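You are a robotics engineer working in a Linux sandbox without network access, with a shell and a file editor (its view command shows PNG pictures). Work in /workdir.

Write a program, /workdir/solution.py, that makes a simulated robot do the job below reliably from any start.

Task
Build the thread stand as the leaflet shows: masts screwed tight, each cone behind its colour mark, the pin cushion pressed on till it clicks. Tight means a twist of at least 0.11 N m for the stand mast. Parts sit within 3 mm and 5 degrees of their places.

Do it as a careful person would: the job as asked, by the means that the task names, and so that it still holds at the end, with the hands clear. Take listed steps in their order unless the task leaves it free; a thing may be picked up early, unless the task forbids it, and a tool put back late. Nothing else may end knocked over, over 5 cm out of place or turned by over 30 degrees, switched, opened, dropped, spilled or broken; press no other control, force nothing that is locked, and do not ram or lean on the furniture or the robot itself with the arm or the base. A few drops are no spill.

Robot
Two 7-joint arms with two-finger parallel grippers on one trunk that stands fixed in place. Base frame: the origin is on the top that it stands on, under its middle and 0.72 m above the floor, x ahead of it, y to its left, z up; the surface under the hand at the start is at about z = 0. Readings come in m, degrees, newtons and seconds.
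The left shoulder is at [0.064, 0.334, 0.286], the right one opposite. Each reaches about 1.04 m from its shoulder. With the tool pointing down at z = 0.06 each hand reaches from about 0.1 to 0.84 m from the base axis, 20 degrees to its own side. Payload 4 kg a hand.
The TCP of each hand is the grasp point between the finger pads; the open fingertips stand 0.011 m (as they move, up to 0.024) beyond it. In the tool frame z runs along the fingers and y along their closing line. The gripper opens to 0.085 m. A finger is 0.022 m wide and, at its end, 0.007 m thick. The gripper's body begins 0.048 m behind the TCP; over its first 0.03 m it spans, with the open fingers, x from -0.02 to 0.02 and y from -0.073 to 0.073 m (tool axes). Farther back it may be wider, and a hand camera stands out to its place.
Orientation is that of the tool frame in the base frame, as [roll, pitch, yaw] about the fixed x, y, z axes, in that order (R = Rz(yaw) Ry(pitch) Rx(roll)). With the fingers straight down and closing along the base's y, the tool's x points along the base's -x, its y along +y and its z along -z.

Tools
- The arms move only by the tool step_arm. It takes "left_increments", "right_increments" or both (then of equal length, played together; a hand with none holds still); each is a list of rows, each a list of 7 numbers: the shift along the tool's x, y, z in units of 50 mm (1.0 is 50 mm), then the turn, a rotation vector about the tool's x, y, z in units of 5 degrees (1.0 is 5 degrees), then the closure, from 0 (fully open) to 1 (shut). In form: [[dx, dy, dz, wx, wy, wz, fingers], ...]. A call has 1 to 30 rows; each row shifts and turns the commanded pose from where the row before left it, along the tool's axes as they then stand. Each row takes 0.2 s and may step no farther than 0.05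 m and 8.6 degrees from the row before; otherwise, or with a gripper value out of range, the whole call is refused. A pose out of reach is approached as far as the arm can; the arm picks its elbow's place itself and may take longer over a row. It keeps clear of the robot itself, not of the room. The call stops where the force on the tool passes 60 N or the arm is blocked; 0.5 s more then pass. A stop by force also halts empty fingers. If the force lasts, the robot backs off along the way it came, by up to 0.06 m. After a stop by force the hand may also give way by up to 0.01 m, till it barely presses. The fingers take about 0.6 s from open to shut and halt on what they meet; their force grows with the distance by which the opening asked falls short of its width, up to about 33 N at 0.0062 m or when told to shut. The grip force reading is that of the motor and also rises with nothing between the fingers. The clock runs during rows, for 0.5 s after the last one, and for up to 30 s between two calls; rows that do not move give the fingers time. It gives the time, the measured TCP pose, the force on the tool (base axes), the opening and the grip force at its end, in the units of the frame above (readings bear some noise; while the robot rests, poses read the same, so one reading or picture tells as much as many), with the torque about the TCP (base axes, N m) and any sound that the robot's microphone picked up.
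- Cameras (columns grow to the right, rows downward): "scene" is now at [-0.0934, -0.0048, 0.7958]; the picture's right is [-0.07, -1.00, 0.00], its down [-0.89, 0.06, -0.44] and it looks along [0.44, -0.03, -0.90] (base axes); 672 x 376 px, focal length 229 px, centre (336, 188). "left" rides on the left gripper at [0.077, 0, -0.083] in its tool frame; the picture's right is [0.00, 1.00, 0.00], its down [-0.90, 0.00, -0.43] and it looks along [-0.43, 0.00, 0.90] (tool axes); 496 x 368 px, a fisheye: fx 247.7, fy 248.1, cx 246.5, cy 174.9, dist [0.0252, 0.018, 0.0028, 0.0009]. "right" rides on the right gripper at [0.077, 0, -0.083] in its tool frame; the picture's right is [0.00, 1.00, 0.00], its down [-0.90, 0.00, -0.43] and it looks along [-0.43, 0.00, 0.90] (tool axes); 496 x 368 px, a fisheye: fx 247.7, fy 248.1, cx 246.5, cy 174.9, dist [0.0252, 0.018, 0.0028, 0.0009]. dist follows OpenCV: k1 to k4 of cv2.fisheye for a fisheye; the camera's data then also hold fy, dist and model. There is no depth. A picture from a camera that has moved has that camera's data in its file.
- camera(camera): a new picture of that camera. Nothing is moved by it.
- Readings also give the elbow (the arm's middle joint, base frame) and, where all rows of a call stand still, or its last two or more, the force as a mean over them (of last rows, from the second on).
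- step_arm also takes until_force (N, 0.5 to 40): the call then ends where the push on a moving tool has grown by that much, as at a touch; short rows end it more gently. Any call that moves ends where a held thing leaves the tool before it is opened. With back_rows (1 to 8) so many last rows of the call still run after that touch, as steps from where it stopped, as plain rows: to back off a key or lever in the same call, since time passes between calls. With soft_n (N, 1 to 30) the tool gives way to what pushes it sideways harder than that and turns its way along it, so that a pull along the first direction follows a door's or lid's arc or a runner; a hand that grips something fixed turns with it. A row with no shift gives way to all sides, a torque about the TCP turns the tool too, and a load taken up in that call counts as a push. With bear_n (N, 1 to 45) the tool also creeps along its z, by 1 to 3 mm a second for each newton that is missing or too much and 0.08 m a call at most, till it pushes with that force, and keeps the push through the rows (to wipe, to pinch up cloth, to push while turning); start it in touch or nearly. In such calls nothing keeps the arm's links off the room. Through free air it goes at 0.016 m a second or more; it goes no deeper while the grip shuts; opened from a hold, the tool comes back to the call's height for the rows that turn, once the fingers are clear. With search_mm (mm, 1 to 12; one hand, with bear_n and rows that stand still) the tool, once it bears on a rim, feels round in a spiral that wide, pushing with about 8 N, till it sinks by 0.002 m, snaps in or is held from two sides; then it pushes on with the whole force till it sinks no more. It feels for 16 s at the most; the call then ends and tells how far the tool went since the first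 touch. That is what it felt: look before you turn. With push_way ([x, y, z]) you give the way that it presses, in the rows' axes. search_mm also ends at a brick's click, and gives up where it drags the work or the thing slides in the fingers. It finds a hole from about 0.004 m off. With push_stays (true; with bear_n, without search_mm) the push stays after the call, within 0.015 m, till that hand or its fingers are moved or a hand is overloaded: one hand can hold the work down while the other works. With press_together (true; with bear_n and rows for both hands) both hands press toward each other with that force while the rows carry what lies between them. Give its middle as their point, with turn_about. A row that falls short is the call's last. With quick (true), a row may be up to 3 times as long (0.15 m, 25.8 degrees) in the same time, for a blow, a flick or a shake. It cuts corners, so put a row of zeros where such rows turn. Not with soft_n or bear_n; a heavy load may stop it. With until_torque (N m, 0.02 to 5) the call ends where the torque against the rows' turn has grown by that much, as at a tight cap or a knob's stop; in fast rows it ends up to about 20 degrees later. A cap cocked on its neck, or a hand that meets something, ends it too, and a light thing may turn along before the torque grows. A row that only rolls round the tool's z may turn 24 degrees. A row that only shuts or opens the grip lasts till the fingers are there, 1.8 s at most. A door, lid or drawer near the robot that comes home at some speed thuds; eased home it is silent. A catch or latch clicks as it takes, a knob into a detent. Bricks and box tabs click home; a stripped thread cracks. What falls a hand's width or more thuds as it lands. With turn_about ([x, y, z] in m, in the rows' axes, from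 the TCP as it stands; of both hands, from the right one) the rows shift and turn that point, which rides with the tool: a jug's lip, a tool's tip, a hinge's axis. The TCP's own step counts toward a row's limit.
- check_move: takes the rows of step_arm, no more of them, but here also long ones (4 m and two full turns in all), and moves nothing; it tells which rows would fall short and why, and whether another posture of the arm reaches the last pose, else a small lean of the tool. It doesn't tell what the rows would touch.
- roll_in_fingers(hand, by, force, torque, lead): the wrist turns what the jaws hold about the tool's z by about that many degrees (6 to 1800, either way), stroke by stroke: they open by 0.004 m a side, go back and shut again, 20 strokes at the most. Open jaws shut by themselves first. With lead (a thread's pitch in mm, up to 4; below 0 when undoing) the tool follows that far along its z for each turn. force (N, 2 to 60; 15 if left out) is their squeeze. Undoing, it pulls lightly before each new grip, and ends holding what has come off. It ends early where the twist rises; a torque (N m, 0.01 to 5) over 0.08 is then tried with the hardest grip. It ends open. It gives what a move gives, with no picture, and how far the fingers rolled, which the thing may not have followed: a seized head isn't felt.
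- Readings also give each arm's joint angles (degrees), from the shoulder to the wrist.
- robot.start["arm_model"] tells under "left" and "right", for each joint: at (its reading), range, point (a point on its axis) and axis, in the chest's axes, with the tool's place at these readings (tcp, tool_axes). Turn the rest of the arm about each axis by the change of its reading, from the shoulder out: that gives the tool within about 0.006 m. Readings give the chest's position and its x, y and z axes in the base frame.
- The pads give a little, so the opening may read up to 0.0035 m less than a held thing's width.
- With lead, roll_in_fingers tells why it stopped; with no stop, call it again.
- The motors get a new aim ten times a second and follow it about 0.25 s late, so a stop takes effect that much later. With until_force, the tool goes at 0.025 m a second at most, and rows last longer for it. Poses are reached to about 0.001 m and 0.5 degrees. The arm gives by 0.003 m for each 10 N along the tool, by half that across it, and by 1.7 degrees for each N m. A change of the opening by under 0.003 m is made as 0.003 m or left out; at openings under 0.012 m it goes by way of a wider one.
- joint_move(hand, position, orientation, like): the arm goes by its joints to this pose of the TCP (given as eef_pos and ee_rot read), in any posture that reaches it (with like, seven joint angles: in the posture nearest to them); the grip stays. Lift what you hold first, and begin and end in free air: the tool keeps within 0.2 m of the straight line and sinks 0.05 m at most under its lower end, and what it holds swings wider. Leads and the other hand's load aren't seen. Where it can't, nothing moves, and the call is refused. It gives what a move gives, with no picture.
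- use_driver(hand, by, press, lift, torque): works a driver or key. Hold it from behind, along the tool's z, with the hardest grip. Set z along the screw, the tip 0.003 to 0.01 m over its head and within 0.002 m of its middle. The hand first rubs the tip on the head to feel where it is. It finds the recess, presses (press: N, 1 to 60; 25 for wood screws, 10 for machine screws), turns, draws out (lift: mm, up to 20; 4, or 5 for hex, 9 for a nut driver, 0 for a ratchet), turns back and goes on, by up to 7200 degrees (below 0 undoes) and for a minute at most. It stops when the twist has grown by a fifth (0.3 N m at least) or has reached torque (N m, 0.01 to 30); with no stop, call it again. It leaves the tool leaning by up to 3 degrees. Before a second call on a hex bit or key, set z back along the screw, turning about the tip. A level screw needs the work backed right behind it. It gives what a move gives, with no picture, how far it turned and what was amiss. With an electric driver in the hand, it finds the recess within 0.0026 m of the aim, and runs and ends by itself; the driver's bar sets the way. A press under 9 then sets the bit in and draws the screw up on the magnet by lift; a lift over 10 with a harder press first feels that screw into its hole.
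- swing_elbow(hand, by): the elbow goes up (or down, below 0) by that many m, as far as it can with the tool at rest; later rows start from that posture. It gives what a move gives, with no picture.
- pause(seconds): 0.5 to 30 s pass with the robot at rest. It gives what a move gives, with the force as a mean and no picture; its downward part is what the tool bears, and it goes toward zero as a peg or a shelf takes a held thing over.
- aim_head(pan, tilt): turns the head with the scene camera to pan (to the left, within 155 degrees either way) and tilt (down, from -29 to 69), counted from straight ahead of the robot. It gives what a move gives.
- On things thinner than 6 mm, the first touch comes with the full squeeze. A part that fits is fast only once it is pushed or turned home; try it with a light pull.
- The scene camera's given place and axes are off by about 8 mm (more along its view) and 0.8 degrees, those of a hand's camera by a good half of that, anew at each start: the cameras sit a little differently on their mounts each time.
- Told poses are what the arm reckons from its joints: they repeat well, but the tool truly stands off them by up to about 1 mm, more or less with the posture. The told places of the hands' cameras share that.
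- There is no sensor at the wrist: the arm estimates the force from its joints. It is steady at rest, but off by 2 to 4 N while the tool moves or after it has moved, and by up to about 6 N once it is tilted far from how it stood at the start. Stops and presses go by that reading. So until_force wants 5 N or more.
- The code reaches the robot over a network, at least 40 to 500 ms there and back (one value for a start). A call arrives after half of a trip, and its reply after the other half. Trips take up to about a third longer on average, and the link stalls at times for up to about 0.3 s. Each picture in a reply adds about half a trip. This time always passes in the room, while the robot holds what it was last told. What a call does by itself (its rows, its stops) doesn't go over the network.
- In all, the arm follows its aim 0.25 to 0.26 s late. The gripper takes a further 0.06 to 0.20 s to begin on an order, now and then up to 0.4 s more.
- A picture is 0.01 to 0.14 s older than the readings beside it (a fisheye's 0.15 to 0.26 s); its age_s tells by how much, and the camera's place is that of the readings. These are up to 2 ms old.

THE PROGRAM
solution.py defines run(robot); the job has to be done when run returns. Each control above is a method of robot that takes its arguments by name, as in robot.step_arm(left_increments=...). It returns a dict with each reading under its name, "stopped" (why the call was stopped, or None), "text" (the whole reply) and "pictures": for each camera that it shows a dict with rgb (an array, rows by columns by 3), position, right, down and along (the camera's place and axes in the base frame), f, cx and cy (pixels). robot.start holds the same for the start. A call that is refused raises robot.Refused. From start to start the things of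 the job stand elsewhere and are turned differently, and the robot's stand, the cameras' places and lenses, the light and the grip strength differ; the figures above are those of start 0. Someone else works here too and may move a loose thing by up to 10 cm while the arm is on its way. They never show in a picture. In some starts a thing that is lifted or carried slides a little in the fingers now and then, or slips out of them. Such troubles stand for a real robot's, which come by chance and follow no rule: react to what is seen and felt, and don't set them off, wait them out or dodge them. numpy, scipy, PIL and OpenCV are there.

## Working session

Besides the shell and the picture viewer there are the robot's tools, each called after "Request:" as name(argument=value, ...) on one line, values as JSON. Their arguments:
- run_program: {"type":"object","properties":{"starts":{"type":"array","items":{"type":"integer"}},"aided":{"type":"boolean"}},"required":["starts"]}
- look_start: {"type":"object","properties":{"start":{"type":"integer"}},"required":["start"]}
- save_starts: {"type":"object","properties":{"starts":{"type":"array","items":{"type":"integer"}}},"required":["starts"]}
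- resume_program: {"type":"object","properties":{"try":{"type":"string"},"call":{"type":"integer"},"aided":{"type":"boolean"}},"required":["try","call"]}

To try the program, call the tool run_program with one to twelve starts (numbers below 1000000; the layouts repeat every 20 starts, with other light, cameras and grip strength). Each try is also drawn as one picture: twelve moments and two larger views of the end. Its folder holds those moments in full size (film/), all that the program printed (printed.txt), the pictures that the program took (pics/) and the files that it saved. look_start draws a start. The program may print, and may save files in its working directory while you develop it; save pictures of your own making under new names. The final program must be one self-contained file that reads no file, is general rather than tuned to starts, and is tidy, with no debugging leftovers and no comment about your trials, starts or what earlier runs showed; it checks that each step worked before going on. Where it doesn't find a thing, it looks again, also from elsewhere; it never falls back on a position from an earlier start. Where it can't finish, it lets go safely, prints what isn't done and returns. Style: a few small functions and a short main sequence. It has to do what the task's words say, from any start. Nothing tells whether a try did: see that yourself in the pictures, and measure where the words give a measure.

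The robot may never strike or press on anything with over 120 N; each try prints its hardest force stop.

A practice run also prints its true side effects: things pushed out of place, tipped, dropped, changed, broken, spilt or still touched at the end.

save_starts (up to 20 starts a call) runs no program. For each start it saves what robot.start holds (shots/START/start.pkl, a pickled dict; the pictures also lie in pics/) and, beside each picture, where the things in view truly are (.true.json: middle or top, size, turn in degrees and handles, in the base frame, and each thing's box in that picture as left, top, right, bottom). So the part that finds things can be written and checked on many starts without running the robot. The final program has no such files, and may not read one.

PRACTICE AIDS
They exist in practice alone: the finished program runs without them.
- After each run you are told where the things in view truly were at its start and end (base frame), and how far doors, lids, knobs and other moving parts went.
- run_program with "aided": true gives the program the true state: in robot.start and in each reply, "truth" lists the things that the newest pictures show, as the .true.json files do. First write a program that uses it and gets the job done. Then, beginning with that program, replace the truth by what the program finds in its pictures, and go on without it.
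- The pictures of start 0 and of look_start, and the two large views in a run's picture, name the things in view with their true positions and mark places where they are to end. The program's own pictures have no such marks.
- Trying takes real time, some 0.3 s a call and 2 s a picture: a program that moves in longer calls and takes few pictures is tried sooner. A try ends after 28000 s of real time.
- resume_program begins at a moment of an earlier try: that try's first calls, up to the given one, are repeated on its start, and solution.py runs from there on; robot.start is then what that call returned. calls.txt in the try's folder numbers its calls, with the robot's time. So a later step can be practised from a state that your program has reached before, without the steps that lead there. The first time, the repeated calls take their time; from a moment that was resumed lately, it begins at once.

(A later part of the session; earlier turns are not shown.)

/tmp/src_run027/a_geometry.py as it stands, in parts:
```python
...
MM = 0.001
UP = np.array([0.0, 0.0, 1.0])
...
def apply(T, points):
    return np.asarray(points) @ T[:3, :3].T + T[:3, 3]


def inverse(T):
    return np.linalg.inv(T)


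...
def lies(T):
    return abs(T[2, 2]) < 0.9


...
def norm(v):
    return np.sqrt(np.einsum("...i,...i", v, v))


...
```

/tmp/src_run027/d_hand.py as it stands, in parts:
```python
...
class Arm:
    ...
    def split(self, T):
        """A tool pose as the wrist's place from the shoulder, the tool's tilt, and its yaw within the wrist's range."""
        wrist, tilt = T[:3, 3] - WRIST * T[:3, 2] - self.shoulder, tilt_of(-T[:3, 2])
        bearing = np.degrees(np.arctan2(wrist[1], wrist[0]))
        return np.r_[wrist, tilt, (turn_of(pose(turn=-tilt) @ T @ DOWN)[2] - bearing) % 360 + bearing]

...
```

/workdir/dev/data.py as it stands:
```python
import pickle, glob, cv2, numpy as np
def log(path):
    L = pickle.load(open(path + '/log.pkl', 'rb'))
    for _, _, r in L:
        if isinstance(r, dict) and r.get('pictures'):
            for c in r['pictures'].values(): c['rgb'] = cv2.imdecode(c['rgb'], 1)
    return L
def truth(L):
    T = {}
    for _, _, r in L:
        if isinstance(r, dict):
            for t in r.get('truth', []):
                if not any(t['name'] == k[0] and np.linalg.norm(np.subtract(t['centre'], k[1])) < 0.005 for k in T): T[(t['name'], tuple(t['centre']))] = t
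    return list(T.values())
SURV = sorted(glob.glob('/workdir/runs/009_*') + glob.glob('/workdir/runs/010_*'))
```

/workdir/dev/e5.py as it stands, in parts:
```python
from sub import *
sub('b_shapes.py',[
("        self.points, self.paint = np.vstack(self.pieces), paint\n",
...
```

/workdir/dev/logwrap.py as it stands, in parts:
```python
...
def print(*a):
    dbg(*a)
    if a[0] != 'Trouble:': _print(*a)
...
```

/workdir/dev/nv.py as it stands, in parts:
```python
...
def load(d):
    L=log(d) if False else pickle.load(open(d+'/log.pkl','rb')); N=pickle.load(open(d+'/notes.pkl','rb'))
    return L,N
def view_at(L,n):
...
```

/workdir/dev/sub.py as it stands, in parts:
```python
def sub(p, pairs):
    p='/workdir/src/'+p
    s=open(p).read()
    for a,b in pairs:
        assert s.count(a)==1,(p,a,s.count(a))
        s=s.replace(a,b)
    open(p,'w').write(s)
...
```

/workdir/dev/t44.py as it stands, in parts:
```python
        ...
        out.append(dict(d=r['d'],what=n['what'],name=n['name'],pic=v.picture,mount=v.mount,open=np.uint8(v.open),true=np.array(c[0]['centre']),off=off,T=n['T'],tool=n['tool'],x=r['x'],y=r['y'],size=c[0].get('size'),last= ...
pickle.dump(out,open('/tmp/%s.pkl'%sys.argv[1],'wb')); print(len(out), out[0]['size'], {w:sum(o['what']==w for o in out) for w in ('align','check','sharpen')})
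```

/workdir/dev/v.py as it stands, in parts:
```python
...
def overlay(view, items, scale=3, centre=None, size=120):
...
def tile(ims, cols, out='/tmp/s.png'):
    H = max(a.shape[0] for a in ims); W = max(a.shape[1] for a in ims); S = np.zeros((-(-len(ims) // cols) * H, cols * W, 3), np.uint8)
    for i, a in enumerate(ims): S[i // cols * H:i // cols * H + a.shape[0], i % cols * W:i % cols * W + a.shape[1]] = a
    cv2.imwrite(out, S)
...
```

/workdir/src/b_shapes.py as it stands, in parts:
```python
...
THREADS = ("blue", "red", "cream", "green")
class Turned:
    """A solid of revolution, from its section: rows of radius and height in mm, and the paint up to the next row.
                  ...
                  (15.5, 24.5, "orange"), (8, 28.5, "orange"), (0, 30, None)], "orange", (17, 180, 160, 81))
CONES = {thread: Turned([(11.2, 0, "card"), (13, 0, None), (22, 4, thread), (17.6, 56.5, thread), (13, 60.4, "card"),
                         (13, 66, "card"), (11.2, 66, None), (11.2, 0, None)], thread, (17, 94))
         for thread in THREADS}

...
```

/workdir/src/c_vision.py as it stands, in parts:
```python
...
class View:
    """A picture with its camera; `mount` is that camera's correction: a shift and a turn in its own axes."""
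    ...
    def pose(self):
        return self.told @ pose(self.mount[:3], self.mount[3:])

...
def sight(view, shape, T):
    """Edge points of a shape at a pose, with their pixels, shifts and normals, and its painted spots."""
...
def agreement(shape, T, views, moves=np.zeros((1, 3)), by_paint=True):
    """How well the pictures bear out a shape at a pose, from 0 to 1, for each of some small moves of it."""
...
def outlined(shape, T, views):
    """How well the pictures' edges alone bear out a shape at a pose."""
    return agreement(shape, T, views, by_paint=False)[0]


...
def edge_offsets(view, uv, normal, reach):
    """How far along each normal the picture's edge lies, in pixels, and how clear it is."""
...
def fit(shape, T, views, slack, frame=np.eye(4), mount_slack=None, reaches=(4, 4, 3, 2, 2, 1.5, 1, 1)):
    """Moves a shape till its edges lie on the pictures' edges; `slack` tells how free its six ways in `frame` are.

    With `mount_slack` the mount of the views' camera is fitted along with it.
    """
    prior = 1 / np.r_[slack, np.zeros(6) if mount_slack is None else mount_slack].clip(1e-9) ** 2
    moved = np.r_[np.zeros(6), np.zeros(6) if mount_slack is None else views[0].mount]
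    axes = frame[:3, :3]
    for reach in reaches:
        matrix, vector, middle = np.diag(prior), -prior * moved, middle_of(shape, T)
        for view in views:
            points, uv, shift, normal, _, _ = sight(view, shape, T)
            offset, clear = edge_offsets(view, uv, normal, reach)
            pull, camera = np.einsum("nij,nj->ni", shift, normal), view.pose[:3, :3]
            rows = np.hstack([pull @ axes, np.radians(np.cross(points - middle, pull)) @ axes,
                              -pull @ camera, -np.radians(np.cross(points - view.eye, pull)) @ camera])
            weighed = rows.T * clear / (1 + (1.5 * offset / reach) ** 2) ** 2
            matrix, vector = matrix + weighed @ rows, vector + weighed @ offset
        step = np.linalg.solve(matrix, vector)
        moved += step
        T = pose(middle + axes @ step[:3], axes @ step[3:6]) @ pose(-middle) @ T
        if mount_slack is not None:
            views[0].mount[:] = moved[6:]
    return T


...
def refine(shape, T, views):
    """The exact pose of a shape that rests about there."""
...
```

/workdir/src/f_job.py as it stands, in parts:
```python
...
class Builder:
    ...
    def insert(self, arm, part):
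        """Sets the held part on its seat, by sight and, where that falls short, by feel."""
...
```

View /tmp/s.png

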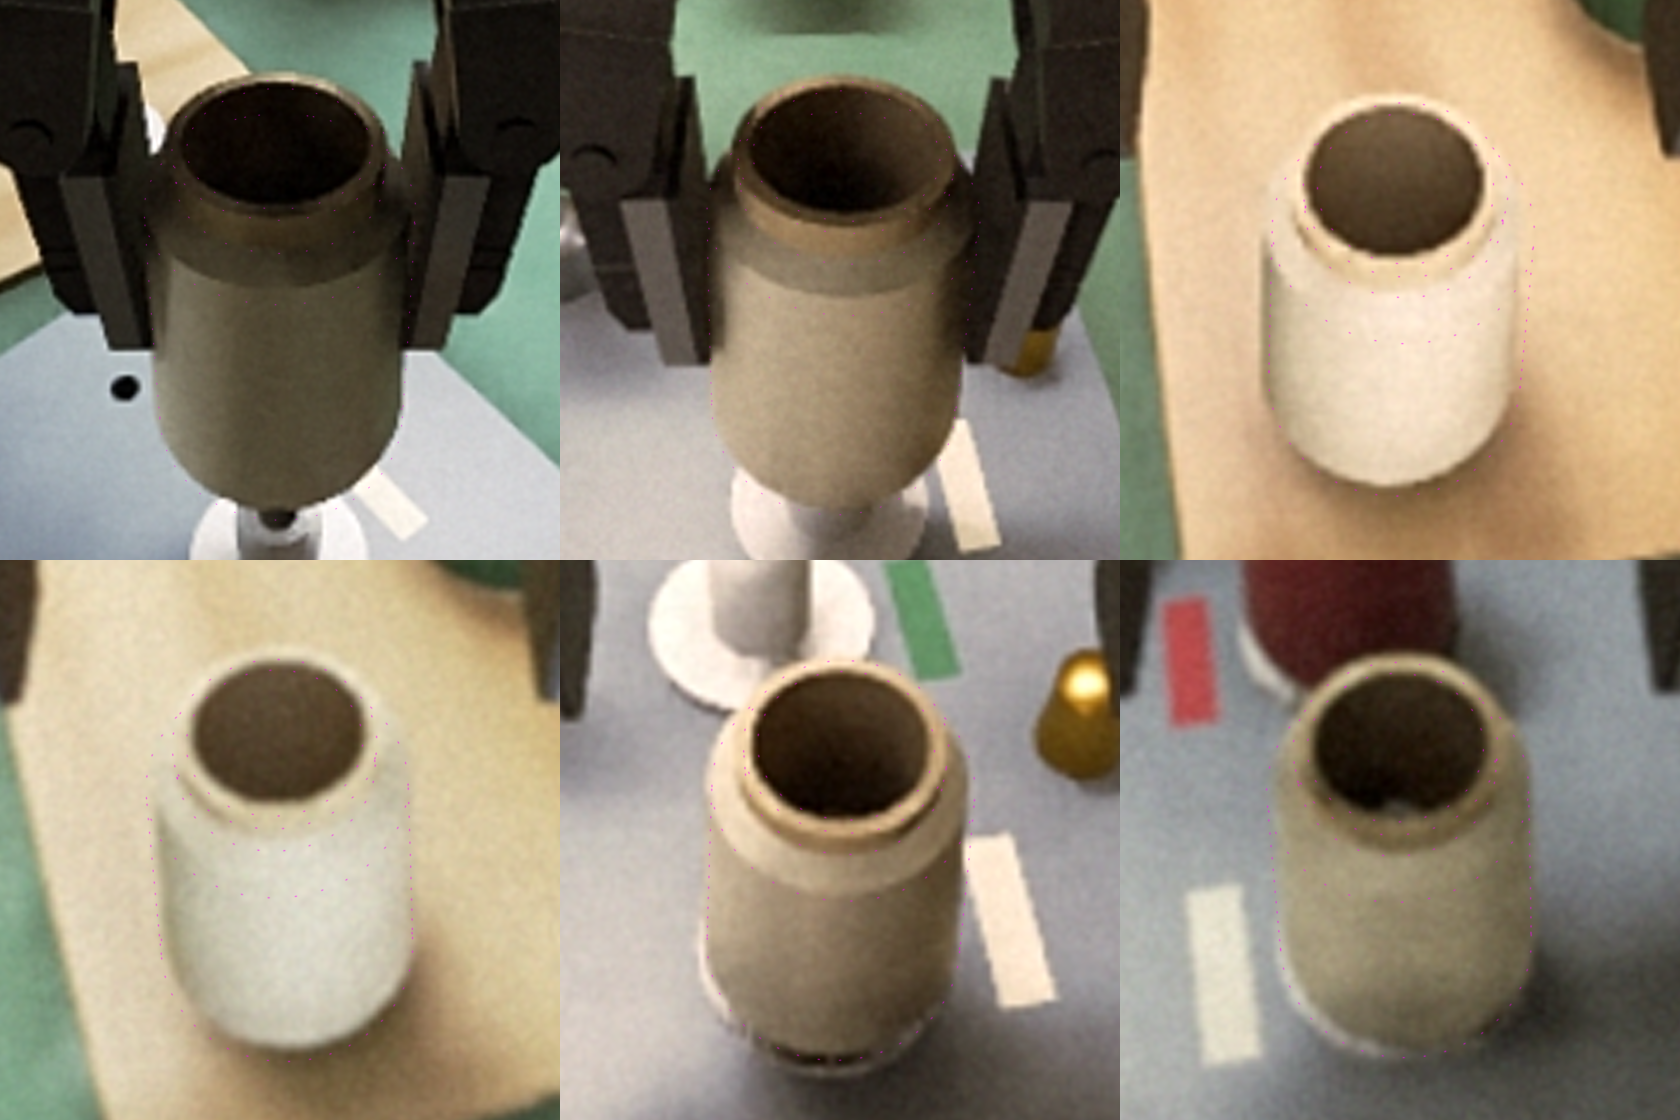

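```bash
cd /workdir/dev && cat > t46.py <<'E'
"""joint fit of a section"""
from v import *
kind=sys.argv[1]
D=pickle.load(open('/tmp/%s.pkl'%kind,'rb'))
if kind=='cone':
    C=np.array([(11.2,0),(13,0),(22,4),(17.0,56.5),(13,60.4),(13,66),(11.2,66)],float); H=0.033
    C=np.array(eval(sys.argv[2]),float) if sys.argv[2:] else C
    tie=lambda C: np.vstack([C,(C[-1,0],0)])
    fixed=[(0,0),(0,1),(1,0),(1,1),(5,1),(6,1),(2,0)]
else:
    C=np.array([(4.4,0),(23,0),(23,5.3),(10.4,5.3),(10.4,30),(8,32),(4.4,32)],float); H=0.016
    tie=lambda C: np.vstack([C,(C[-1,0],0)])
    fixed=[(0,0),(0,1),(1,1),(5,1),(6,1)]
def mk(C): return Turned([(*c,None) for c in tie(C)],'x',())
for o in D:
    o['v']=View(o['pic'],o['mount']); o['v'].open=np.float32(o['open']); o['v'].colour=o['v'].odd=None
    o['P']=pose(o['true']+o['off']-H*UP); o['m']=np.zeros(6)
K=len(C)
def weights(rz):
    best=None; W=np.zeros((len(rz),K)); dist=np.full(len(rz),9e9); Ct=tie(C)
    for k in range(K):
        a,b=Ct[k],Ct[k+1]; t=((rz-a)@(b-a)/((b-a)@(b-a))).clip(0,1); d=norm(rz-a-t[:,None]*(b-a)); m=d<dist-1e-6
        W[m]=0; W[m,k]=1-t[m]; W[m,min(k+1,K-1)]+=t[m]; dist[m]=d[m]
    return W
C0=C.copy()
for reach in (4,3,3,2,2,1.5,1.5,1,1,1):
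    s=mk(C); A=np.zeros((2*K,2*K)); b=np.zeros(2*K); keep=[]; sc=[]
    for o in D:
        v=o['v']; T=pose(o['P'][:3,3]+H*UP+o['m'][:3],o['m'][3:])@pose(-H*UP)
        pts,uv,shift,normal,_,_=sight(v,s,T); off,clear=edge_offsets(v,uv,normal,reach); pull=np.einsum('nij,nj->ni',shift,normal)
        q=apply(inverse(T),pts)/MM; r=np.hypot(q[:,0],q[:,1]); W=weights(np.c_[r,q[:,2]]); rad=(q*(1,1,0)/r[:,None])@T[:3,:3].T
        Js=np.dstack([W*(pull*rad).sum(1)[:,None],W*(pull@T[:3,2])[:,None]]).reshape(len(pts),-1)*MM
        Jp=np.hstack([pull,np.radians(np.cross(pts-apply(T,H*UP),pull))]); w=clear/(1+(1.5*off/reach)**2)**2
        tl=0.7 if o['what']=='align' else 0.2
        pr=1/np.array([0.0007 if o['what']!='sharpen' else 0.001]*2+[0.0007,tl,tl,1e-3])**2
        Hp=(Jp.T*w)@Jp+np.diag(pr); gp=(Jp.T*w)@off-pr*o['m']; X=(Jp.T*w)@Js
        A+=(Js.T*w)@Js-X.T@np.linalg.solve(Hp,X); b+=(Js.T*w)@off-X.T@np.linalg.solve(Hp,gp); keep.append((Hp,gp,X)); sc.append(outlined(s,T,[v]))
    pr=np.full((K,2),1/2.0**2)
    for f in fixed: pr[f]=1e9
    step=np.linalg.solve(A+np.diag(pr.ravel()),b-pr.ravel()*(C-C0).ravel()); C=C+step.reshape(K,2)
    for o,(Hp,gp,X) in zip(D,keep): o['m']+=np.linalg.solve(Hp,gp-X@step)
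    print(reach,round(np.mean(sc),3),C[1:].round(2).tolist())
for w in ('align','check','sharpen'):
    m=np.array([[o['m'][:3]@o['x']/MM,o['m'][:3]@o['y']/MM,o['m'][2]/MM,np.cross(o['m'][3:],UP)@o['x']] for o in D if o['what']==w]); print(w,m.mean(0),m.std(0))
E
OMP_NUM_THREADS=1 python3 t46.py cone & OMP_NUM_THREADS=1 python3 t46.py holder > /tmp/h.txt; wait; cat /tmp/h.txt
```

```text
4 0.514 [[13.0, 0.0], [22.0, 5.9], [17.09, 57.63], [13.23, 61.04], [12.78, 66.0], [11.27, 66.0]]
3 0.612 [[13.0, -0.0], [22.0, 6.72], [17.13, 58.11], [13.4, 61.28], [12.7, 66.0], [11.3, 66.0]]
3 0.635 [[13.0, -0.0], [22.0, 6.91], [17.14, 58.24], [13.51, 61.37], [12.59, 66.0], [11.29, 66.0]]
2 0.635 [[13.0, -0.0], [22.0, 6.97], [17.15, 58.26], [13.58, 61.41], [12.55, 66.0], [11.28, 66.0]]
2 0.634 [[13.0, -0.0], [22.0, 6.96], [17.16, 58.27], [13.62, 61.43], [12.46, 66.0], [11.27, 66.0]]
1.5 0.634 [[13.0, -0.0], [22.0, 6.96], [17.15, 58.22], [13.64, 61.41], [12.33, 66.0], [11.27, 66.0]]
1.5 0.638 [[13.0, -0.0], [22.0, 6.9], [17.15, 58.15], [13.65, 61.36], [11.93, 66.0], [11.27, 66.0]]
1 0.666 [[13.0, -0.0], [22.0, 6.93], [17.15, 58.03], [13.65, 61.24], [11.42, 66.0], [11.27, 66.0]]
1 0.694 [[13.0, -0.0], [22.0, 6.96], [17.15, 57.96], [12.4, 63.41], [11.3, 66.0], [11.27, 66.0]]
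1 0.702 [[13.0, 0.0], [22.0, 6.99], [17.16, 57.95], [11.64, 65.03], [11.28, 66.0], [11.27, 66.0]]
align [-0.39  0.18  0.34 -0.2 ] [0.33 0.37 0.39 0.45]
check [-0.36  0.08 -0.13  0.03] [0.28 0.37 0.23 0.04]
sharpen [-0.13 -0.02 -0.06 -0.  ] [0.95 0.86 0.3  0.04]
4 0.507 [[22.76, -0.0], [23.16, 5.09], [10.3, 4.84], [10.01, 29.95], [7.83, 32.0], [4.37, 32.0]]
3 0.561 [[22.75, -0.0], [23.15, 5.09], [10.38, 4.88], [10.0, 29.82], [7.95, 32.0], [4.38, 32.0]]
3 0.571 [[22.75, -0.0], [23.15, 5.1], [10.39, 4.88], [10.03, 29.73], [7.97, 32.0], [4.38, 32.0]]
2 0.569 [[22.86, -0.0], [23.14, 5.09], [10.36, 4.82], [10.14, 29.55], [7.99, 32.0], [4.38, 32.0]]
2 0.572 [[22.93, -0.0], [23.13, 5.08], [10.35, 4.78], [10.2, 29.39], [7.99, 32.0], [4.38, 32.0]]
1.5 0.572 [[23.0, -0.0], [23.13, 5.06], [10.33, 4.74], [10.25, 29.28], [8.0, 32.0], [4.38, 32.0]]
1.5 0.572 [[23.03, -0.0], [23.13, 5.06], [10.31, 4.71], [10.27, 29.18], [8.0, 32.0], [4.38, 32.0]]
1 0.573 [[23.06, -0.0], [23.13, 5.05], [10.3, 4.69], [10.3, 29.08], [8.0, 32.0], [4.38, 32.0]]
1 0.569 [[23.08, -0.0], [23.13, 5.04], [10.3, 4.67], [10.31, 29.03], [8.0, 32.0], [4.38, 32.0]]
1 0.571 [[23.09, -0.0], [23.13, 5.04], [10.29, 4.67], [10.32, 28.96], [8.0, 32.0], [4.38, 32.0]]
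align [-0.19  0.19  0.26 -0.03] [0.31 0.46 0.28 0.13]
check [ 0.04 -0.1   0.09 -0.  ] [0.32 0.34 0.16 0.01]
sharpen [ 0.07  0.15  0.26 -0.  ] [0.61 0.62 0.23 0.01]
```

```bash
cd /workdir/dev && cat > t47.py <<'E'
from v import *
D=pickle.load(open('/tmp/cone.pkl','rb')); H=0.033
for o in D: o['v']=View(o['pic'],o['mount']); o['v'].open=np.float32(o['open'])
def cone(thread,a): return Turned([(a[0],0,"card"),(a[1],0,None),(22,a[2],thread),(a[3],a[4],thread),(a[1],a[5],"card"),(a[1],66,"card"),(a[0],66,None),(a[0],0,None)],thread,())
for a in eval(sys.argv[1]):
    rng=np.random.default_rng(0); R={}; shapes={t:cone(t,a) for t in THREADS}
    for o in D:
        s=shapes[o['name'].split()[0]]; v=o['v']; P=pose(o['true']+o['off']-H*UP); ax=np.array([o['x'],o['y'],UP])
        if o['what']=='align':
            start=pose(rng.normal(0,1,3)*(1e-3,4e-4,3e-4))@P; start[:3,:3]=np.array([o['x'],-o['y'],UP]).T*(1,1,1); start[:3,1]=np.cross(UP,o['x']); reaches=(8,6,4,3,2,2,1.5,1,1)
            T=fit(s,start,[v],(0.0015,0.0015,0.004,0.5,2,0.3),start,reaches=reaches); free=abs((inverse(start)@T)[2,3])>=2*MM
            if not free: T=fit(s,start,[v],(0.0015,0.0015,0.0003,0.5,1,0.3),start,reaches=reaches)
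        elif o['what']=='check': free=0; T=fit(s,pose(rng.normal(0,1,3)*(1e-3,1e-3,0))@P,[v],(0.002,0.002,0.003,2,2,1))
        else: free=0; T=refine(s,pose(rng.normal(0,1,3)*(1e-3,1e-3,0))@P,[v])
        R.setdefault(o['what'],[]).append(np.r_[ax@(T-P)[:3,3]/MM,57.3*ax[0]@T[:3,2],free,outlined(s,T,[v]),agreement(s,T,[v])[0]])
    print(a)
    for w,r in R.items(): r=np.array(r); print('  ',w.ljust(8),r.mean(0),r.std(0)[:4],'max',abs(r[:,0]).max().round(1))
E
OMP_NUM_THREADS=1 python3 t47.py "[(11.2,13,4,17.6,56.5,60.4),(11.3,13.5,7,17.15,58,61.2),(11.3,13.2,7,17.15,58,61.2),(11.3,13.5,6.3,17.15,58,61),(11.3,13.3,6,17,58,61)]"
```

```text
(11.2, 13, 4, 17.6, 56.5, 60.4)
   sharpen  [-0.14 -0.01 -0.1   0.    0.    0.65  0.49] [1.04 0.96 0.13 0.  ] max 2.1
   align    [-1.83  0.09  0.05  0.58  0.09  0.54  0.29] [0.57 0.39 0.66 0.81] max 3.6
   check    [-1.22 -0.01 -0.55  0.47  0.    0.66  0.42] [1.67 0.35 0.93 1.52] max 3.2
(11.3, 13.5, 7, 17.15, 58, 61.2)
   sharpen  [-0.09  0.04 -0.04 -0.    0.    0.69  0.52] [0.9  0.89 0.16 0.  ] max 1.9
   align    [-0.51  0.18  0.07 -0.28  0.01  0.63  0.32] [0.58 0.37 0.4  0.63] max 2.1
   check    [-0.3   0.07 -0.2   0.    0.    0.69  0.45] [1.38 0.42 0.59 1.28] max 3.9
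(11.3, 13.2, 7, 17.15, 58, 61.2)
   sharpen  [-0.08  0.04 -0.04 -0.    0.    0.68  0.51] [0.88 0.87 0.16 0.  ] max 1.9
   align    [-0.49  0.19  0.14 -0.1   0.03  0.61  0.31] [0.57 0.37 0.62 0.68] max 2.2
   check    [-0.33  0.07  0.04  0.22  0.    0.68  0.45] [1.42 0.42 0.68 1.49] max 3.9
(11.3, 13.5, 6.3, 17.15, 58, 61)
   sharpen  [-0.11  0.03 -0.07  0.    0.    0.69  0.51] [0.94 0.92 0.15 0.  ] max 2.0
   align    [-0.62  0.18  0.13 -0.16  0.05  0.63  0.32] [1.07 0.37 0.58 0.82] max 7.4
   check    [-0.44  0.02 -0.21  0.07  0.    0.68  0.45] [1.53 0.4  0.55 1.49] max 3.7
(11.3, 13.3, 6, 17, 58, 61)
   sharpen  [-0.11  0.06  0.07  0.    0.    0.68  0.51] [0.88 0.88 0.16 0.  ] max 2.0
   align    [-0.88  0.17  0.1   0.12  0.01  0.63  0.33] [0.56 0.36 0.38 0.61] max 2.6
   check    [-0.36  0.03  0.45  0.41  0.    0.69  0.44] [1.63 0.39 0.65 1.64] max 3.8
```

```bash
cd /workdir/dev && cat > t48.py <<'E'
from v import *
from nv import load, view_at
def cone(thread,a): return Turned([(a[0],0,"card"),(a[1],0,None)]+([(a[1],a[6],None)] if a[6:] else [])+[(22,a[2],thread),(a[3],a[4],thread),(a[1],a[5],"card"),(a[1],66,"card"),(a[0],66,None),(a[0],0,None)],thread,())
A=[(11.2,13,4,17.6,56.5,60.4),(11.3,13.5,7,17.15,58,61.2),(11.3,13.5,7,17.15,58,61.2,4)]; R=[]
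for d in sorted(os.listdir('/workdir/runs')):
    if d<'017' or not os.path.exists(f'/workdir/runs/{d}/notes.pkl'): continue
    L,N=load('/workdir/runs/'+d)
    for n in N:
        if n['what']=='inspect' and n['name'].endswith(' cone'):
            idx=[i for i in range(n['i'],0,-1) if L[i][0]=='camera'][:3]; V=[view_at(L,dict(n,i=i)) for i in idx]; row=[]
            c=[t for t in V[0].truth if t['name']=='twist cone' and norm(np.array(t['centre'])-apply(n['T'],0.033*UP))<0.012]
            if not c: continue
            for a in A:
                s=cone(n['name'].split()[0],a); T=fit(s,n['T'],V,(0.005,0.005,0.005,8,8,8)); row+=[outlined(s,T,V),norm(apply(T,0.033*UP)-c[0]['centre'])/MM]
            print(d,n['name'],c[0]['tilt'],np.array(row)); R.append(row)
print(np.mean(R,0))
E
OMP_NUM_THREADS=1 python3 t48.py
```

```text
018_start7 blue cone 95 [0.54 1.49 0.47 0.99 0.45 0.92]
018_start7 blue cone 95 [0.58 1.41 0.52 0.71 0.53 0.88]
018_start7 blue cone 95 [0.56 1.43 0.5  0.87 0.5  0.8 ]
018_start7 red cone 0 [0.66 1.1  0.74 1.14 0.74 1.14]
018_start7 cream cone 95 [0.57 0.81 0.58 0.87 0.56 0.88]
018_start7 green cone 95 [0.55 1.71 0.47 1.5  0.42 1.5 ]
018_start7 green cone 95 [0.53 1.94 0.48 1.66 0.43 1.66]
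018_start7 green cone 95 [0.61 1.45 0.58 1.17 0.54 1.17]
018_start7 green cone 95 [0.58 1.95 0.56 1.35 0.53 1.44]
018_start8 blue cone 95 [0.59 1.32 0.5  1.68 0.5  1.82]
018_start8 blue cone 95 [0.56 0.61 0.55 0.42 0.49 0.42]
018_start8 blue cone 0 [0.67 0.59 0.74 0.16 0.74 0.16]
018_start8 blue cone 0 [0.65 1.08 0.61 1.87 0.61 1.87]
018_start8 red cone 103 [0.66 1.82 0.56 2.04 0.55 1.97]
018_start8 red cone 95 [0.58 0.97 0.66 0.59 0.66 0.65]
018_start8 red cone 95 [0.58 0.68 0.65 0.71 0.64 0.75]
018_start8 red cone 14 [0.64 1.64 0.72 1.5  0.71 1.5 ]
018_start8 cream cone 0 [0.6  2.37 0.62 2.09 0.62 2.09]
018_start8 cream cone 0 [0.6  2.31 0.64 2.07 0.64 2.07]
018_start8 green cone 95 [0.5  2.09 0.52 1.41 0.49 1.72]
018_start8 green cone 19 [0.61 1.79 0.67 1.56 0.67 1.57]
021_start15 blue cone 63 [0.56 0.39 0.62 0.69 0.62 0.73]
021_start15 blue cone 0 [0.69 0.74 0.79 0.68 0.79 0.68]
021_start15 blue cone 0 [0.75 0.39 0.82 0.55 0.82 0.55]
021_start15 red cone 95 [0.62 1.16 0.52 0.72 0.5  0.79]
021_start15 red cone 95 [0.6  1.15 0.55 1.01 0.53 1.07]
021_start15 red cone 0 [0.71 1.06 0.79 1.07 0.79 1.07]
021_start16 blue cone 95 [0.59 0.9  0.56 0.85 0.55 0.81]
021_start16 blue cone 0 [0.65 2.07 0.7  1.99 0.7  1.99]
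021_start16 red cone 95 [0.58 0.94 0.61 0.66 0.6  0.69]
021_start16 red cone 0 [0.7  1.34 0.76 1.32 0.76 1.32]
023_start40 red cone 0 [0.66 0.94 0.68 1.11 0.68 1.11]
026_start69 blue cone 0 [0.77 1.   0.83 1.09 0.83 1.09]
[0.62 1.29 0.62 1.15 0.61 1.18]
```

```bash
cd /workdir/dev && cat > t49.py <<'E'
from v import *
from nv import load, view_at
def cone(thread,a): return Turned([(a[0],0,"card"),(a[1],0,None)]+([(a[1],a[6],None)] if a[6:] else [])+[(22,a[2],thread),(a[3],a[4],thread),(a[1],a[5],"card"),(a[1],66,"card"),(a[0],66,None),(a[0],0,None)],thread,())
ims=[]; out=[]
for d in ('018_start7','018_start8','021_start15','021_start16'):
    L,N=load('/workdir/runs/'+d)
    for n in N:
        if n['what']=='inspect' and n['name'].endswith(' cone') and lies(n['T']):
            idx=[i for i in range(n['i'],0,-1) if L[i][0]=='camera'][:3]; V=[view_at(L,dict(n,i=i)) for i in idx]
            s=cone(n['name'].split()[0],(11.3,13.5,7,17.15,58,61.2)); T=fit(s,n['T'],V,(0.005,0.005,0.005,8,8,8))
            out.append((T,[(v.picture,v.mount,np.uint8(v.open)) for v in V]))
            for v in V:
                e=apply(inverse(T),v.eye); 
                if n['name'][:3] in ('cre','red') and e[2]<0.0: ims.append(cv2.resize(overlay(v,[(s,T)],4,apply(T,0.025*UP),140),(500,500)))
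pickle.dump(out,open('/tmp/lying.pkl','wb'))
tile(ims[:6],3)
E
OMP_NUM_THREADS=1 python3 t49.py
```

```text
(no output)
```

View /tmp/s.png

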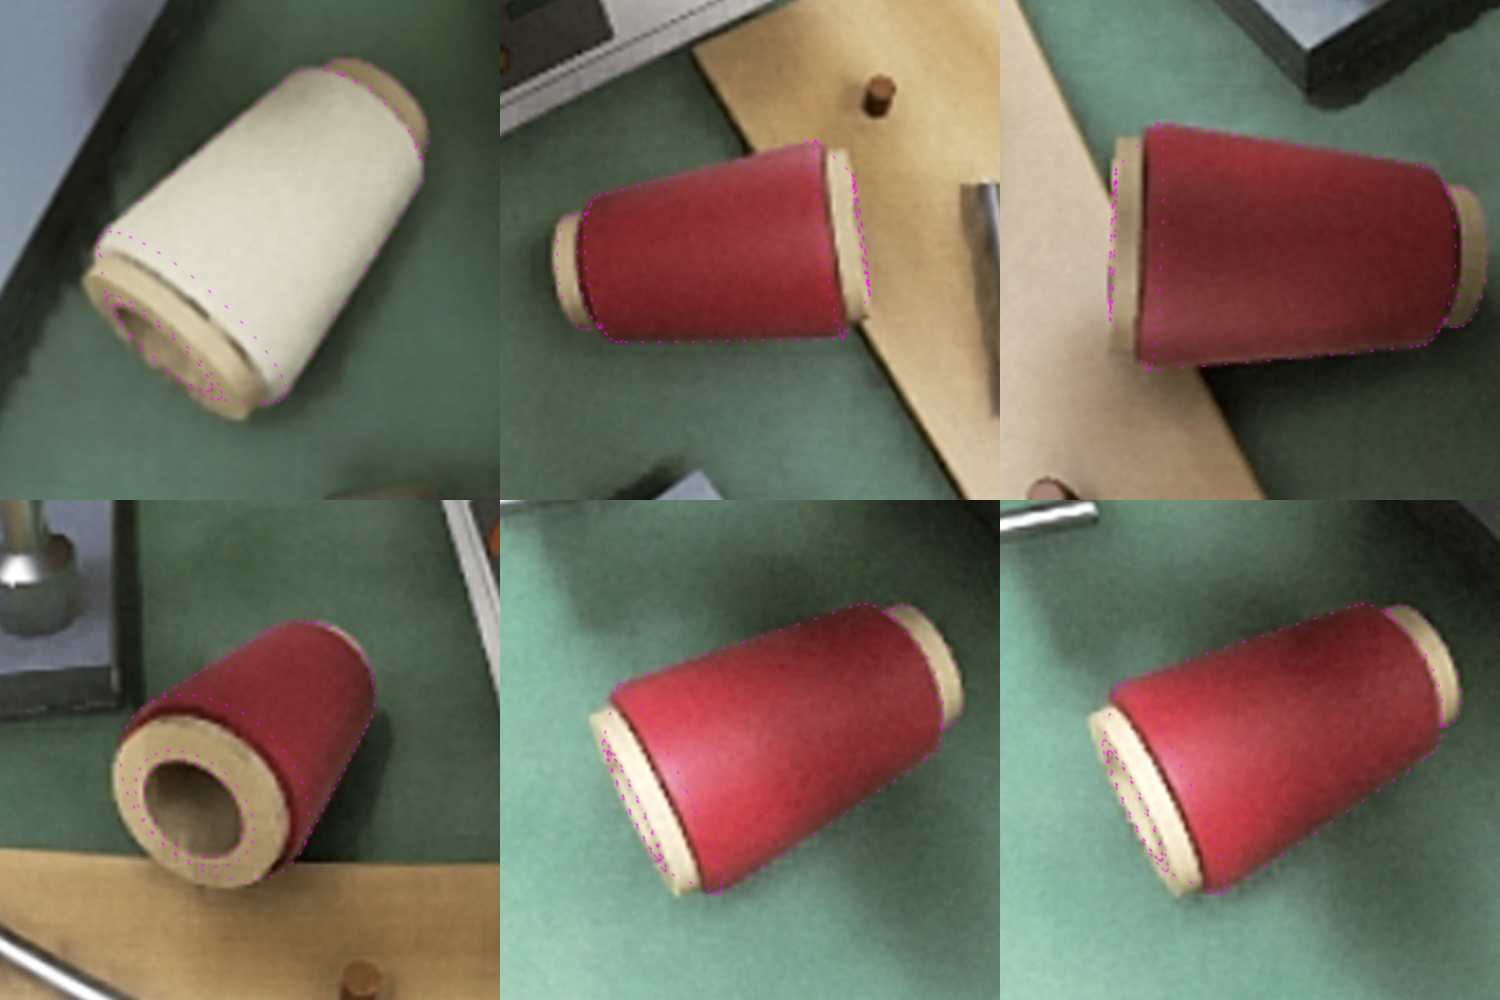

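```bash
cd /workdir/dev && cat > t50.py <<'E'
from v import *
D=pickle.load(open('/tmp/cone.pkl','rb')); H=0.033; LY=pickle.load(open('/tmp/lying.pkl','rb'))
def mkv(p,m,o): v=View(p,m); v.open=np.float32(o); return v
for o in D: o['v']=mkv(o['pic'],o['mount'],o['open'])
LY=[(T,[mkv(*x) for x in V]) for T,V in LY]
def cone(thread,a): return Turned([(a[0],0,"card"),(a[6],0,"card"),(a[6],a[7],None),(22,a[2],thread),(a[3],a[4],thread),(a[1],a[5],"card"),(a[1],66,"card"),(a[0],66,None),(a[0],0,None)],thread,())
for a in eval(sys.argv[1]):
    rng=np.random.default_rng(0); R={}; shapes={t:cone(t,a) for t in THREADS}
    for o in D:
        s=shapes[o['name'].split()[0]]; v=o['v']; P=pose(o['true']+o['off']-H*UP); ax=np.array([o['x'],o['y'],UP])
        if o['what']=='align':
            start=pose(rng.normal(0,1,3)*(1e-3,4e-4,3e-4))@P; start[:3,:3]=np.array([o['x'],-o['y'],UP]).T*(1,1,1); start[:3,1]=np.cross(UP,o['x']); reaches=(8,6,4,3,2,2,1.5,1,1)
            T=fit(s,start,[v],(0.0015,0.0015,0.004,0.5,2,0.3),start,reaches=reaches); free=abs((inverse(start)@T)[2,3])>=2*MM
            if not free: T=fit(s,start,[v],(0.0015,0.0015,0.0003,0.5,1,0.3),start,reaches=reaches)
        elif o['what']=='check':
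            free=0; st=pose(rng.normal(0,1,3)*(1e-3,1e-3,0))@P; T=fit(s,st,[v],(0.002,0.002,0.003,2,2,1)); T2=fit(s,st,[v],(0.002,0.002,0.0003,0,0,0))
            R.setdefault('upright',[]).append(np.r_[ax@(T2-P)[:3,3]/MM,0,0,outlined(s,T2,[v])])
        else: free=0; T=refine(s,pose(rng.normal(0,1,3)*(1e-3,1e-3,0))@P,[v])
        R.setdefault(o['what'],[]).append(np.r_[ax@(T-P)[:3,3]/MM,57.3*ax[0]@T[:3,2],free,outlined(s,T,[v]),agreement(s,T,[v])[0]])
    print(a,'lying',np.mean([outlined(s,fit(s,T,V,(0.005,0.005,0.005,8,8,8)),V) for T,V in LY]).round(3))
    for w,r in R.items(): r=np.array(r); print('  ',w.ljust(8),r.mean(0),r.std(0)[:4],'max',abs(r[:,0]).max().round(1))
E
OMP_NUM_THREADS=1 python3 t50.py "[(11.3,13.5,7,17.15,58,61.2,20,4),(11.3,13.5,7,17.15,58,61.2,19.5,4),(11.3,13.5,7,17.15,58,61.2,20.5,4),(11.3,13.5,7.5,17.15,58,61.2,20,4)]" > /tmp/a.txt &
OMP_NUM_THREADS=1 python3 t50.py "[(11.3,13.5,7,17.15,58,61.2,20,3.5),(11.3,13.5,7,17.15,58,61.2,20,4.5),(11.2,13.5,7.3,17.2,58.2,61.3,20,4),(11.3,13.8,7,17.15,58,61.2,20,4)]"; wait; cat /tmp/a.txt
```

```text
(11.3, 13.5, 7, 17.15, 58, 61.2, 20, 4) lying 0.567
   sharpen  [-0.1   0.03 -0.08 -0.    0.    0.69  0.5 ] [0.93 0.92 0.15 0.  ] max 2.0
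   align    [-0.66  0.17  0.11 -0.11  0.03  0.62  0.31] [0.65 0.38 0.54 0.67] max 2.4
   upright  [-0.29  0.09 -0.05  0.    0.    0.66] [1.14 0.39 0.07 0.  ] max 6.1
   check    [-0.05  0.09 -0.2  -0.21  0.    0.68  0.43] [1.77 0.41 0.69 1.65] max 4.2
(11.3, 13.5, 7, 17.15, 58, 61.2, 19.5, 4) lying 0.576
   sharpen  [-0.08  0.04 -0.05 -0.    0.    0.69  0.51] [0.91 0.9  0.16 0.  ] max 2.0
   align    [-0.69  0.18  0.12 -0.1   0.04  0.63  0.31] [0.63 0.38 0.59 0.67] max 2.3
   upright  [-0.25  0.11 -0.04  0.    0.    0.67] [1.03 0.44 0.07 0.  ] max 5.1
   check    [-0.18  0.05 -0.22 -0.12  0.    0.68  0.45] [1.42 0.4  0.64 1.46] max 4.2
(11.3, 13.5, 7, 17.15, 58, 61.2, 20.5, 4) lying 0.556
   sharpen  [-0.11  0.03 -0.06  0.    0.    0.68  0.5 ] [0.92 0.91 0.16 0.  ] max 1.9
   align    [-0.32  0.18  0.13 -0.34  0.03  0.6   0.31] [0.67 0.37 0.54 0.73] max 2.1
   upright  [-0.15  0.1  -0.04  0.    0.    0.65] [0.72 0.37 0.06 0.  ] max 2.9
   check    [-0.1   0.11 -0.21 -0.11  0.    0.67  0.43] [1.8  0.44 0.7  1.5 ] max 4.2
(11.3, 13.5, 7.5, 17.15, 58, 61.2, 20, 4) lying 0.561
   sharpen  [-0.09  0.04 -0.05 -0.    0.    0.69  0.5 ] [0.91 0.9  0.15 0.  ] max 1.9
   align    [-0.14  0.2   0.15 -0.46  0.04  0.61  0.31] [0.74 0.39 0.58 0.76] max 2.0
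   upright  [-0.18  0.09 -0.05  0.    0.    0.67] [0.76 0.38 0.06 0.  ] max 2.8
   check    [-0.07  0.08 -0.18 -0.21  0.    0.67  0.43] [1.61 0.43 0.64 1.59] max 4.3bash: 12533 Killed                     OMP_NUM_THREADS=1 python3 t50.py "[(11.3,13.5,7,17.15,58,61.2,20,3.5),(11.3,13.5,7,17.15,58,61.2,20,4.5),(11.2,13.5,7.3,17.2,58.2,61.3,20,4),(11.3,13.8,7,17.15,58,61.2,20,4)]"
```

```bash
cd /workdir/dev && free -m | head -2; cat > t51.py <<'E'
"""joint fit of the cone's section, with lying views"""
from v import *
D=pickle.load(open('/tmp/cone.pkl','rb')); LY=pickle.load(open('/tmp/lying.pkl','rb')); H=0.033
C=np.array([(11.3,0),(19.7,0),(19.7,4),(22,7),(17.15,58),(13.5,61.2),(13.5,66),(11.3,66)],float)
tie=lambda C: np.vstack([C,(C[-1,0],0)])
fixed=[(0,1),(1,1),(6,1),(7,1),(6,0)]
def mk(C): return Turned([(*c,None) for c in tie(C)],'x',())
def mkv(p,m,o): v=View(p,m); v.open=np.float32(o); v.colour=v.odd=None; return v
for o in D:
    o['V']=[mkv(o['pic'],o['mount'],o['open'])]; o['P']=pose(o['true']+o['off']-H*UP); tl=0.7 if o['what']=='align' else 0.2
    o['pr']=1/np.array([0.0007 if o['what']!='sharpen' else 0.001]*2+[0.0007,tl,tl,1e-3])**2
for T,V in LY:
    for x in V: D.append(dict(V=[mkv(*x)],P=T,what='ly',pr=1/np.array([0.0007]*3+[1]*3)**2))
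for o in D: o['m']=np.zeros(6)
K=len(C)
def weights(rz):
    W=np.zeros((len(rz),K)); dist=np.full(len(rz),9e9); Ct=tie(C)
    for k in range(K):
        a,b=Ct[k],Ct[k+1]; t=((rz-a)@(b-a)/((b-a)@(b-a))).clip(0,1); d=norm(rz-a-t[:,None]*(b-a)); m=d<dist-1e-6
        W[m]=0; W[m,k]=1-t[m]; W[m,min(k+1,K-1)]+=t[m]; dist[m]=d[m]
    return W
C0=C.copy()
for reach in (2,2,1.5,1.5,1,1,1):
    s=mk(C); A=np.zeros((2*K,2*K)); b=np.zeros(2*K); keep=[]; sc=[]
    for o in D:
        v=o['V'][0]; mid=apply(o['P'],H*UP); T=pose(mid+o['m'][:3],o['m'][3:])@pose(-mid)@o['P']
        pts,uv,shift,normal,_,_=sight(v,s,T); off,clear=edge_offsets(v,uv,normal,reach); pull=np.einsum('nij,nj->ni',shift,normal)
        q=apply(inverse(T),pts)/MM; r=np.hypot(q[:,0],q[:,1]); W=weights(np.c_[r,q[:,2]]); rad=(q*(1,1,0)/r[:,None])@T[:3,:3].T
        Js=np.dstack([W*(pull*rad).sum(1)[:,None],W*(pull@T[:3,2])[:,None]]).reshape(len(pts),-1)*MM
        Jp=np.hstack([pull,np.radians(np.cross(pts-apply(T,H*UP),pull))]); w=clear/(1+(1.5*off/reach)**2)**2; pr=o['pr']
        Hp=(Jp.T*w)@Jp+np.diag(pr); gp=(Jp.T*w)@off-pr*o['m']; X=(Jp.T*w)@Js
        A+=(Js.T*w)@Js-X.T@np.linalg.solve(Hp,X); b+=(Js.T*w)@off-X.T@np.linalg.solve(Hp,gp); keep.append((Hp,gp,X)); sc.append(outlined(s,T,[v]))
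    pr=np.full((K,2),1/2.0**2)
    for f in fixed: pr[f]=1e9
    step=np.linalg.solve(A+np.diag(pr.ravel()),b-pr.ravel()*(C-C0).ravel()); C=C+step.reshape(K,2)
    for o,(Hp,gp,X) in zip(D,keep): o['m']+=np.linalg.solve(Hp,gp-X@step)
    print(reach,round(np.mean(sc),3),C.round(2).tolist())
for w in ('align','check','sharpen'):
    m=np.array([[o['m'][:3]@o['x']/MM,o['m'][:3]@o['y']/MM,o['m'][2]/MM,np.cross(o['m'][3:],UP)@o['x']] for o in D if o['what']==w]); print(w,m.mean(0),m.std(0))
E
OMP_NUM_THREADS=1 python3 t51.py
```

```text
               total        used        free      shared  buff/cache   available
Mem:            3984         374        3600          13         247        3610
2 0.562 [[11.36, 0.0], [19.27, -0.0], [19.62, 3.93], [21.76, 6.68], [17.18, 58.05], [13.42, 61.01], [13.5, 66.0], [11.31, 66.0]]
2 0.609 [[11.37, 0.0], [19.15, 0.0], [19.64, 3.92], [21.69, 6.42], [17.2, 58.03], [13.41, 60.92], [13.5, 66.0], [11.29, 66.0]]
1.5 0.625 [[11.36, 0.0], [19.1, -0.0], [19.55, 3.95], [21.67, 6.4], [17.19, 58.01], [13.43, 60.9], [13.5, 66.0], [11.27, 66.0]]
1.5 0.63 [[11.35, 0.0], [19.1, 0.0], [19.44, 3.98], [21.67, 6.36], [17.2, 57.99], [13.45, 60.89], [13.5, 66.0], [11.27, 66.0]]
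1 0.636 [[11.33, 0.0], [19.09, -0.0], [19.34, 3.99], [21.68, 6.47], [17.19, 57.98], [13.46, 60.9], [13.5, 66.0], [11.26, 66.0]]
1 0.636 [[11.32, 0.0], [19.08, -0.0], [19.28, 4.0], [21.68, 6.54], [17.18, 57.97], [13.47, 60.91], [13.5, 66.0], [11.26, 66.0]]
1 0.635 [[11.32, -0.0], [19.07, -0.0], [19.23, 4.01], [21.69, 6.62], [17.18, 57.97], [13.48, 60.91], [13.5, 66.0], [11.26, 66.0]]
align [-0.25  0.18  0.31 -0.18] [0.35 0.35 0.32 0.44]
check [-0.14  0.07  0.1   0.02] [0.3  0.37 0.21 0.03]
sharpen [-0.08  0.06  0.24 -0.  ] [0.73 0.8  0.26 0.03]
```

```bash
cd /workdir/dev && sed -i 's/(22,a\[2\],thread)/(a[8],a[2],thread)/' t50.py && OMP_NUM_THREADS=1 python3 t50.py "[(11.3,13.5,6.7,17.2,58,61,19.1,4,21.7),(11.3,13.5,7,17.2,58,61,19.1,4,21.8),(11.3,13.5,7,17.2,58,61,19.1,4,21.7),(11.3,13.5,7.3,17.2,58,61,19.1,4,21.8),(11.3,13.5,7,17.2,58,61,19,4,22)]"
```

```text
(11.3, 13.5, 6.7, 17.2, 58, 61, 19.1, 4, 21.7) lying 0.586
   sharpen  [-0.07  0.08  0.1  -0.    0.    0.69  0.49] [0.85 0.88 0.16 0.  ] max 1.8
   align    [-0.3   0.18  0.19 -0.38  0.04  0.64  0.33] [0.6  0.36 0.6  0.64] max 1.9
   upright  [-0.12  0.08 -0.    0.    0.    0.68] [0.74 0.38 0.07 0.  ] max 3.1
   check    [-0.   -0.   -0.06 -0.14  0.    0.69  0.42] [1.15 0.39 0.62 0.94] max 4.4
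(11.3, 13.5, 7, 17.2, 58, 61, 19.1, 4, 21.8) lying 0.577
   sharpen  [-0.07  0.07  0.06 -0.    0.    0.69  0.49] [0.87 0.88 0.16 0.  ] max 1.8
   align    [-0.29  0.18  0.17 -0.39  0.04  0.64  0.33] [0.62 0.36 0.57 0.65] max 1.9
   upright  [-0.14  0.09 -0.01  0.    0.    0.68] [0.75 0.38 0.07 0.  ] max 3.1
   check    [-0.08  0.01 -0.18 -0.14  0.    0.69  0.42] [1.16 0.4  0.64 0.95] max 4.3
(11.3, 13.5, 7, 17.2, 58, 61, 19.1, 4, 21.7) lying 0.58
   sharpen  [-0.06  0.08  0.12 -0.    0.    0.69  0.49] [0.85 0.87 0.16 0.  ] max 1.8
   align    [-0.19  0.17  0.24 -0.41  0.04  0.64  0.33] [0.6  0.36 0.59 0.65] max 2.0
   upright  [-0.11  0.08  0.    0.    0.    0.68] [0.75 0.38 0.07 0.  ] max 3.1
   check    [ 0.06  0.01 -0.12 -0.26  0.    0.69  0.42] [1.16 0.41 0.77 1.19] max 4.5
(11.3, 13.5, 7.3, 17.2, 58, 61, 19.1, 4, 21.8) lying 0.573
   sharpen  [-0.06  0.07  0.08 -0.    0.    0.69  0.49] [0.86 0.88 0.17 0.  ] max 1.8
   align    [-0.2   0.18  0.14 -0.48  0.03  0.64  0.33] [0.63 0.37 0.53 0.66] max 2.1
   upright  [-0.13  0.09 -0.01  0.    0.    0.68] [0.75 0.38 0.07 0.  ] max 3.1
   check    [-0.02  0.03 -0.24 -0.24  0.    0.69  0.42] [1.15 0.42 0.83 1.13] max 4.5
(11.3, 13.5, 7, 17.2, 58, 61, 19, 4, 22) lying 0.578
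   sharpen  [-0.09  0.04 -0.05 -0.    0.    0.69  0.49] [0.91 0.91 0.17 0.  ] max 1.9
   align    [-0.41  0.2   0.13 -0.33  0.04  0.64  0.33] [0.6  0.36 0.59 0.66] max 2.0
   upright  [-0.18  0.1  -0.04  0.    0.    0.68] [0.77 0.38 0.06 0.  ] max 3.0
   check    [-0.29  0.09 -0.3  -0.11  0.    0.68  0.42] [1.25 0.43 0.6  1.29] max 3.9
```

```bash
cd /workdir && cp -r src /tmp/src_before_cone && python3 - <<'E'
import sys; sys.path.insert(0,'dev')
from sub import *
sub('b_shapes.py' if False else [f for f in __import__('glob').glob('/workdir/src/b_*')][0].split('/')[-1],[('''CONES = {thread: Turned([(11.2, 0, "card"), (13, 0, None), (22, 4, thread), (17.6, 56.5, thread), (13, 60.4, "card"),
                         (13, 66, "card"), (11.2, 66, None), (11.2, 0, None)], thread, (17, 94))
         for thread in THREADS}''','''CONES = {thread: Turned([(11.3, 0, "card"), (19.1, 0, None), (19.1, 4, None), (21.7, 6.7, thread), (17.2, 58, thread),
                         (13.5, 61, "card"), (13.5, 66, "card"), (11.3, 66, None), (11.3, 0, None)], thread, (17, 95))
         for thread in THREADS}''')])
E
grep -n -A3 "^CONES" src/b_shapes.py; cat dev/sub.py | head -20; cat dev/sv.py; cat build.sh final.sh
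```

```text
177:CONES = {thread: Turned([(11.3, 0, "card"), (19.1, 0, None), (19.1, 4, None), (21.7, 6.7, thread), (17.2, 58, thread),
178-                         (13.5, 61, "card"), (13.5, 66, "card"), (11.3, 66, None), (11.3, 0, None)], thread, (17, 95))
179-         for thread in THREADS}
180-
def sub(p, pairs):
    p='/workdir/src/'+p
    s=open(p).read()
    for a,b in pairs:
        assert s.count(a)==1,(p,a,s.count(a))
        s=s.replace(a,b)
    open(p,'w').write(s)
def cut(p, start, end, new):
    p='/workdir/src/'+p
    s=open(p).read(); assert s.count(start)==1,(start,s.count(start)); i=s.index(start); j=s.index(end,i+1) if end else len(s)
    open(p,'w').write(s[:i]+new+s[j:])
"""rebuild surveys from a log"""
from nv import *
class Rb:
    def __init__(s,L): s.start=L[0][2]
class Run:
    def __init__(s,d):
        s.L,s.N=load('/workdir/runs/'+d); s.S=pickle.load(open('/workdir/runs/'+d+'/surveys.pkl','rb')); s.arms=[Arm(Rb(s.L),h) for h in('left','right')]
        s.cams=[i for i,(n,k,r) in enumerate(s.L) if n=='camera' and k['camera']!='scene']
    def sights(s,k): return [[view_at(s.L,dict(i=i,mount=m)) for i,m in vs] for vs in s.S[k]['sights']]
    def first(s):
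        M={s.L[vs[0][0]][1]['camera']:vs[0][1] for vs in s.S[0]['sights']}
        return [view_at(s.L,dict(i=i,mount=M[s.L[i][1]['camera']])) for i in s.cams[:20]]
    def table(s,k):
        S=s.S[k]; t=Table(s.arms); t.base=S['base']; t.trays=list(S['trays']); t.racks=list(zip((RACK,BLOCK,BLOCK),S['racks'])); t.clutter=np.float32(S['clutter'])
        t.parts=parts_list([p[0].split()[0] for p in S['parts'][12:16]])
        for p,q in zip(t.parts,S['parts']): p.T,p.racked,p.placed,p.done,p.seat=q[1:6]
        return t
def true_of(sights,name):
    out={}
    for vs in sights:
        for v in vs:
            for t in v.truth:
                if name.split()[-1] in t['name'] and ('holder' in name)==('holder' in t['name']) and 'board' not in t['name']: out[tuple(t['centre'])]=t
    return list(out.values())
def slips(L): return [i for i,(n,k,r) in enumerate(L) if isinstance(r,dict) and 'left the tool' in r.get('text','')]
#!/bin/bash
# build.sh [drop probability] [names]
cd /workdir; cat src/[a-z]_*.py dev/logwrap.py > solution.py; echo "_DROP, _WHICH = ${1:-0}, '${2:-}'.split(',')" >> solution.py; python3 -c "import ast;ast.parse(open('/workdir/solution.py').read())"
#!/bin/bash
# final.sh: the program without the development lines
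cd /workdir; cat src/[a-f]_*.py | grep -vE '^\s*(dbg|note)\(' > solution.py; python3 dev/names.py solution.py; awk 'length>120{print FILENAME": "FNR": "length}' solution.py; wc -l solution.py
```

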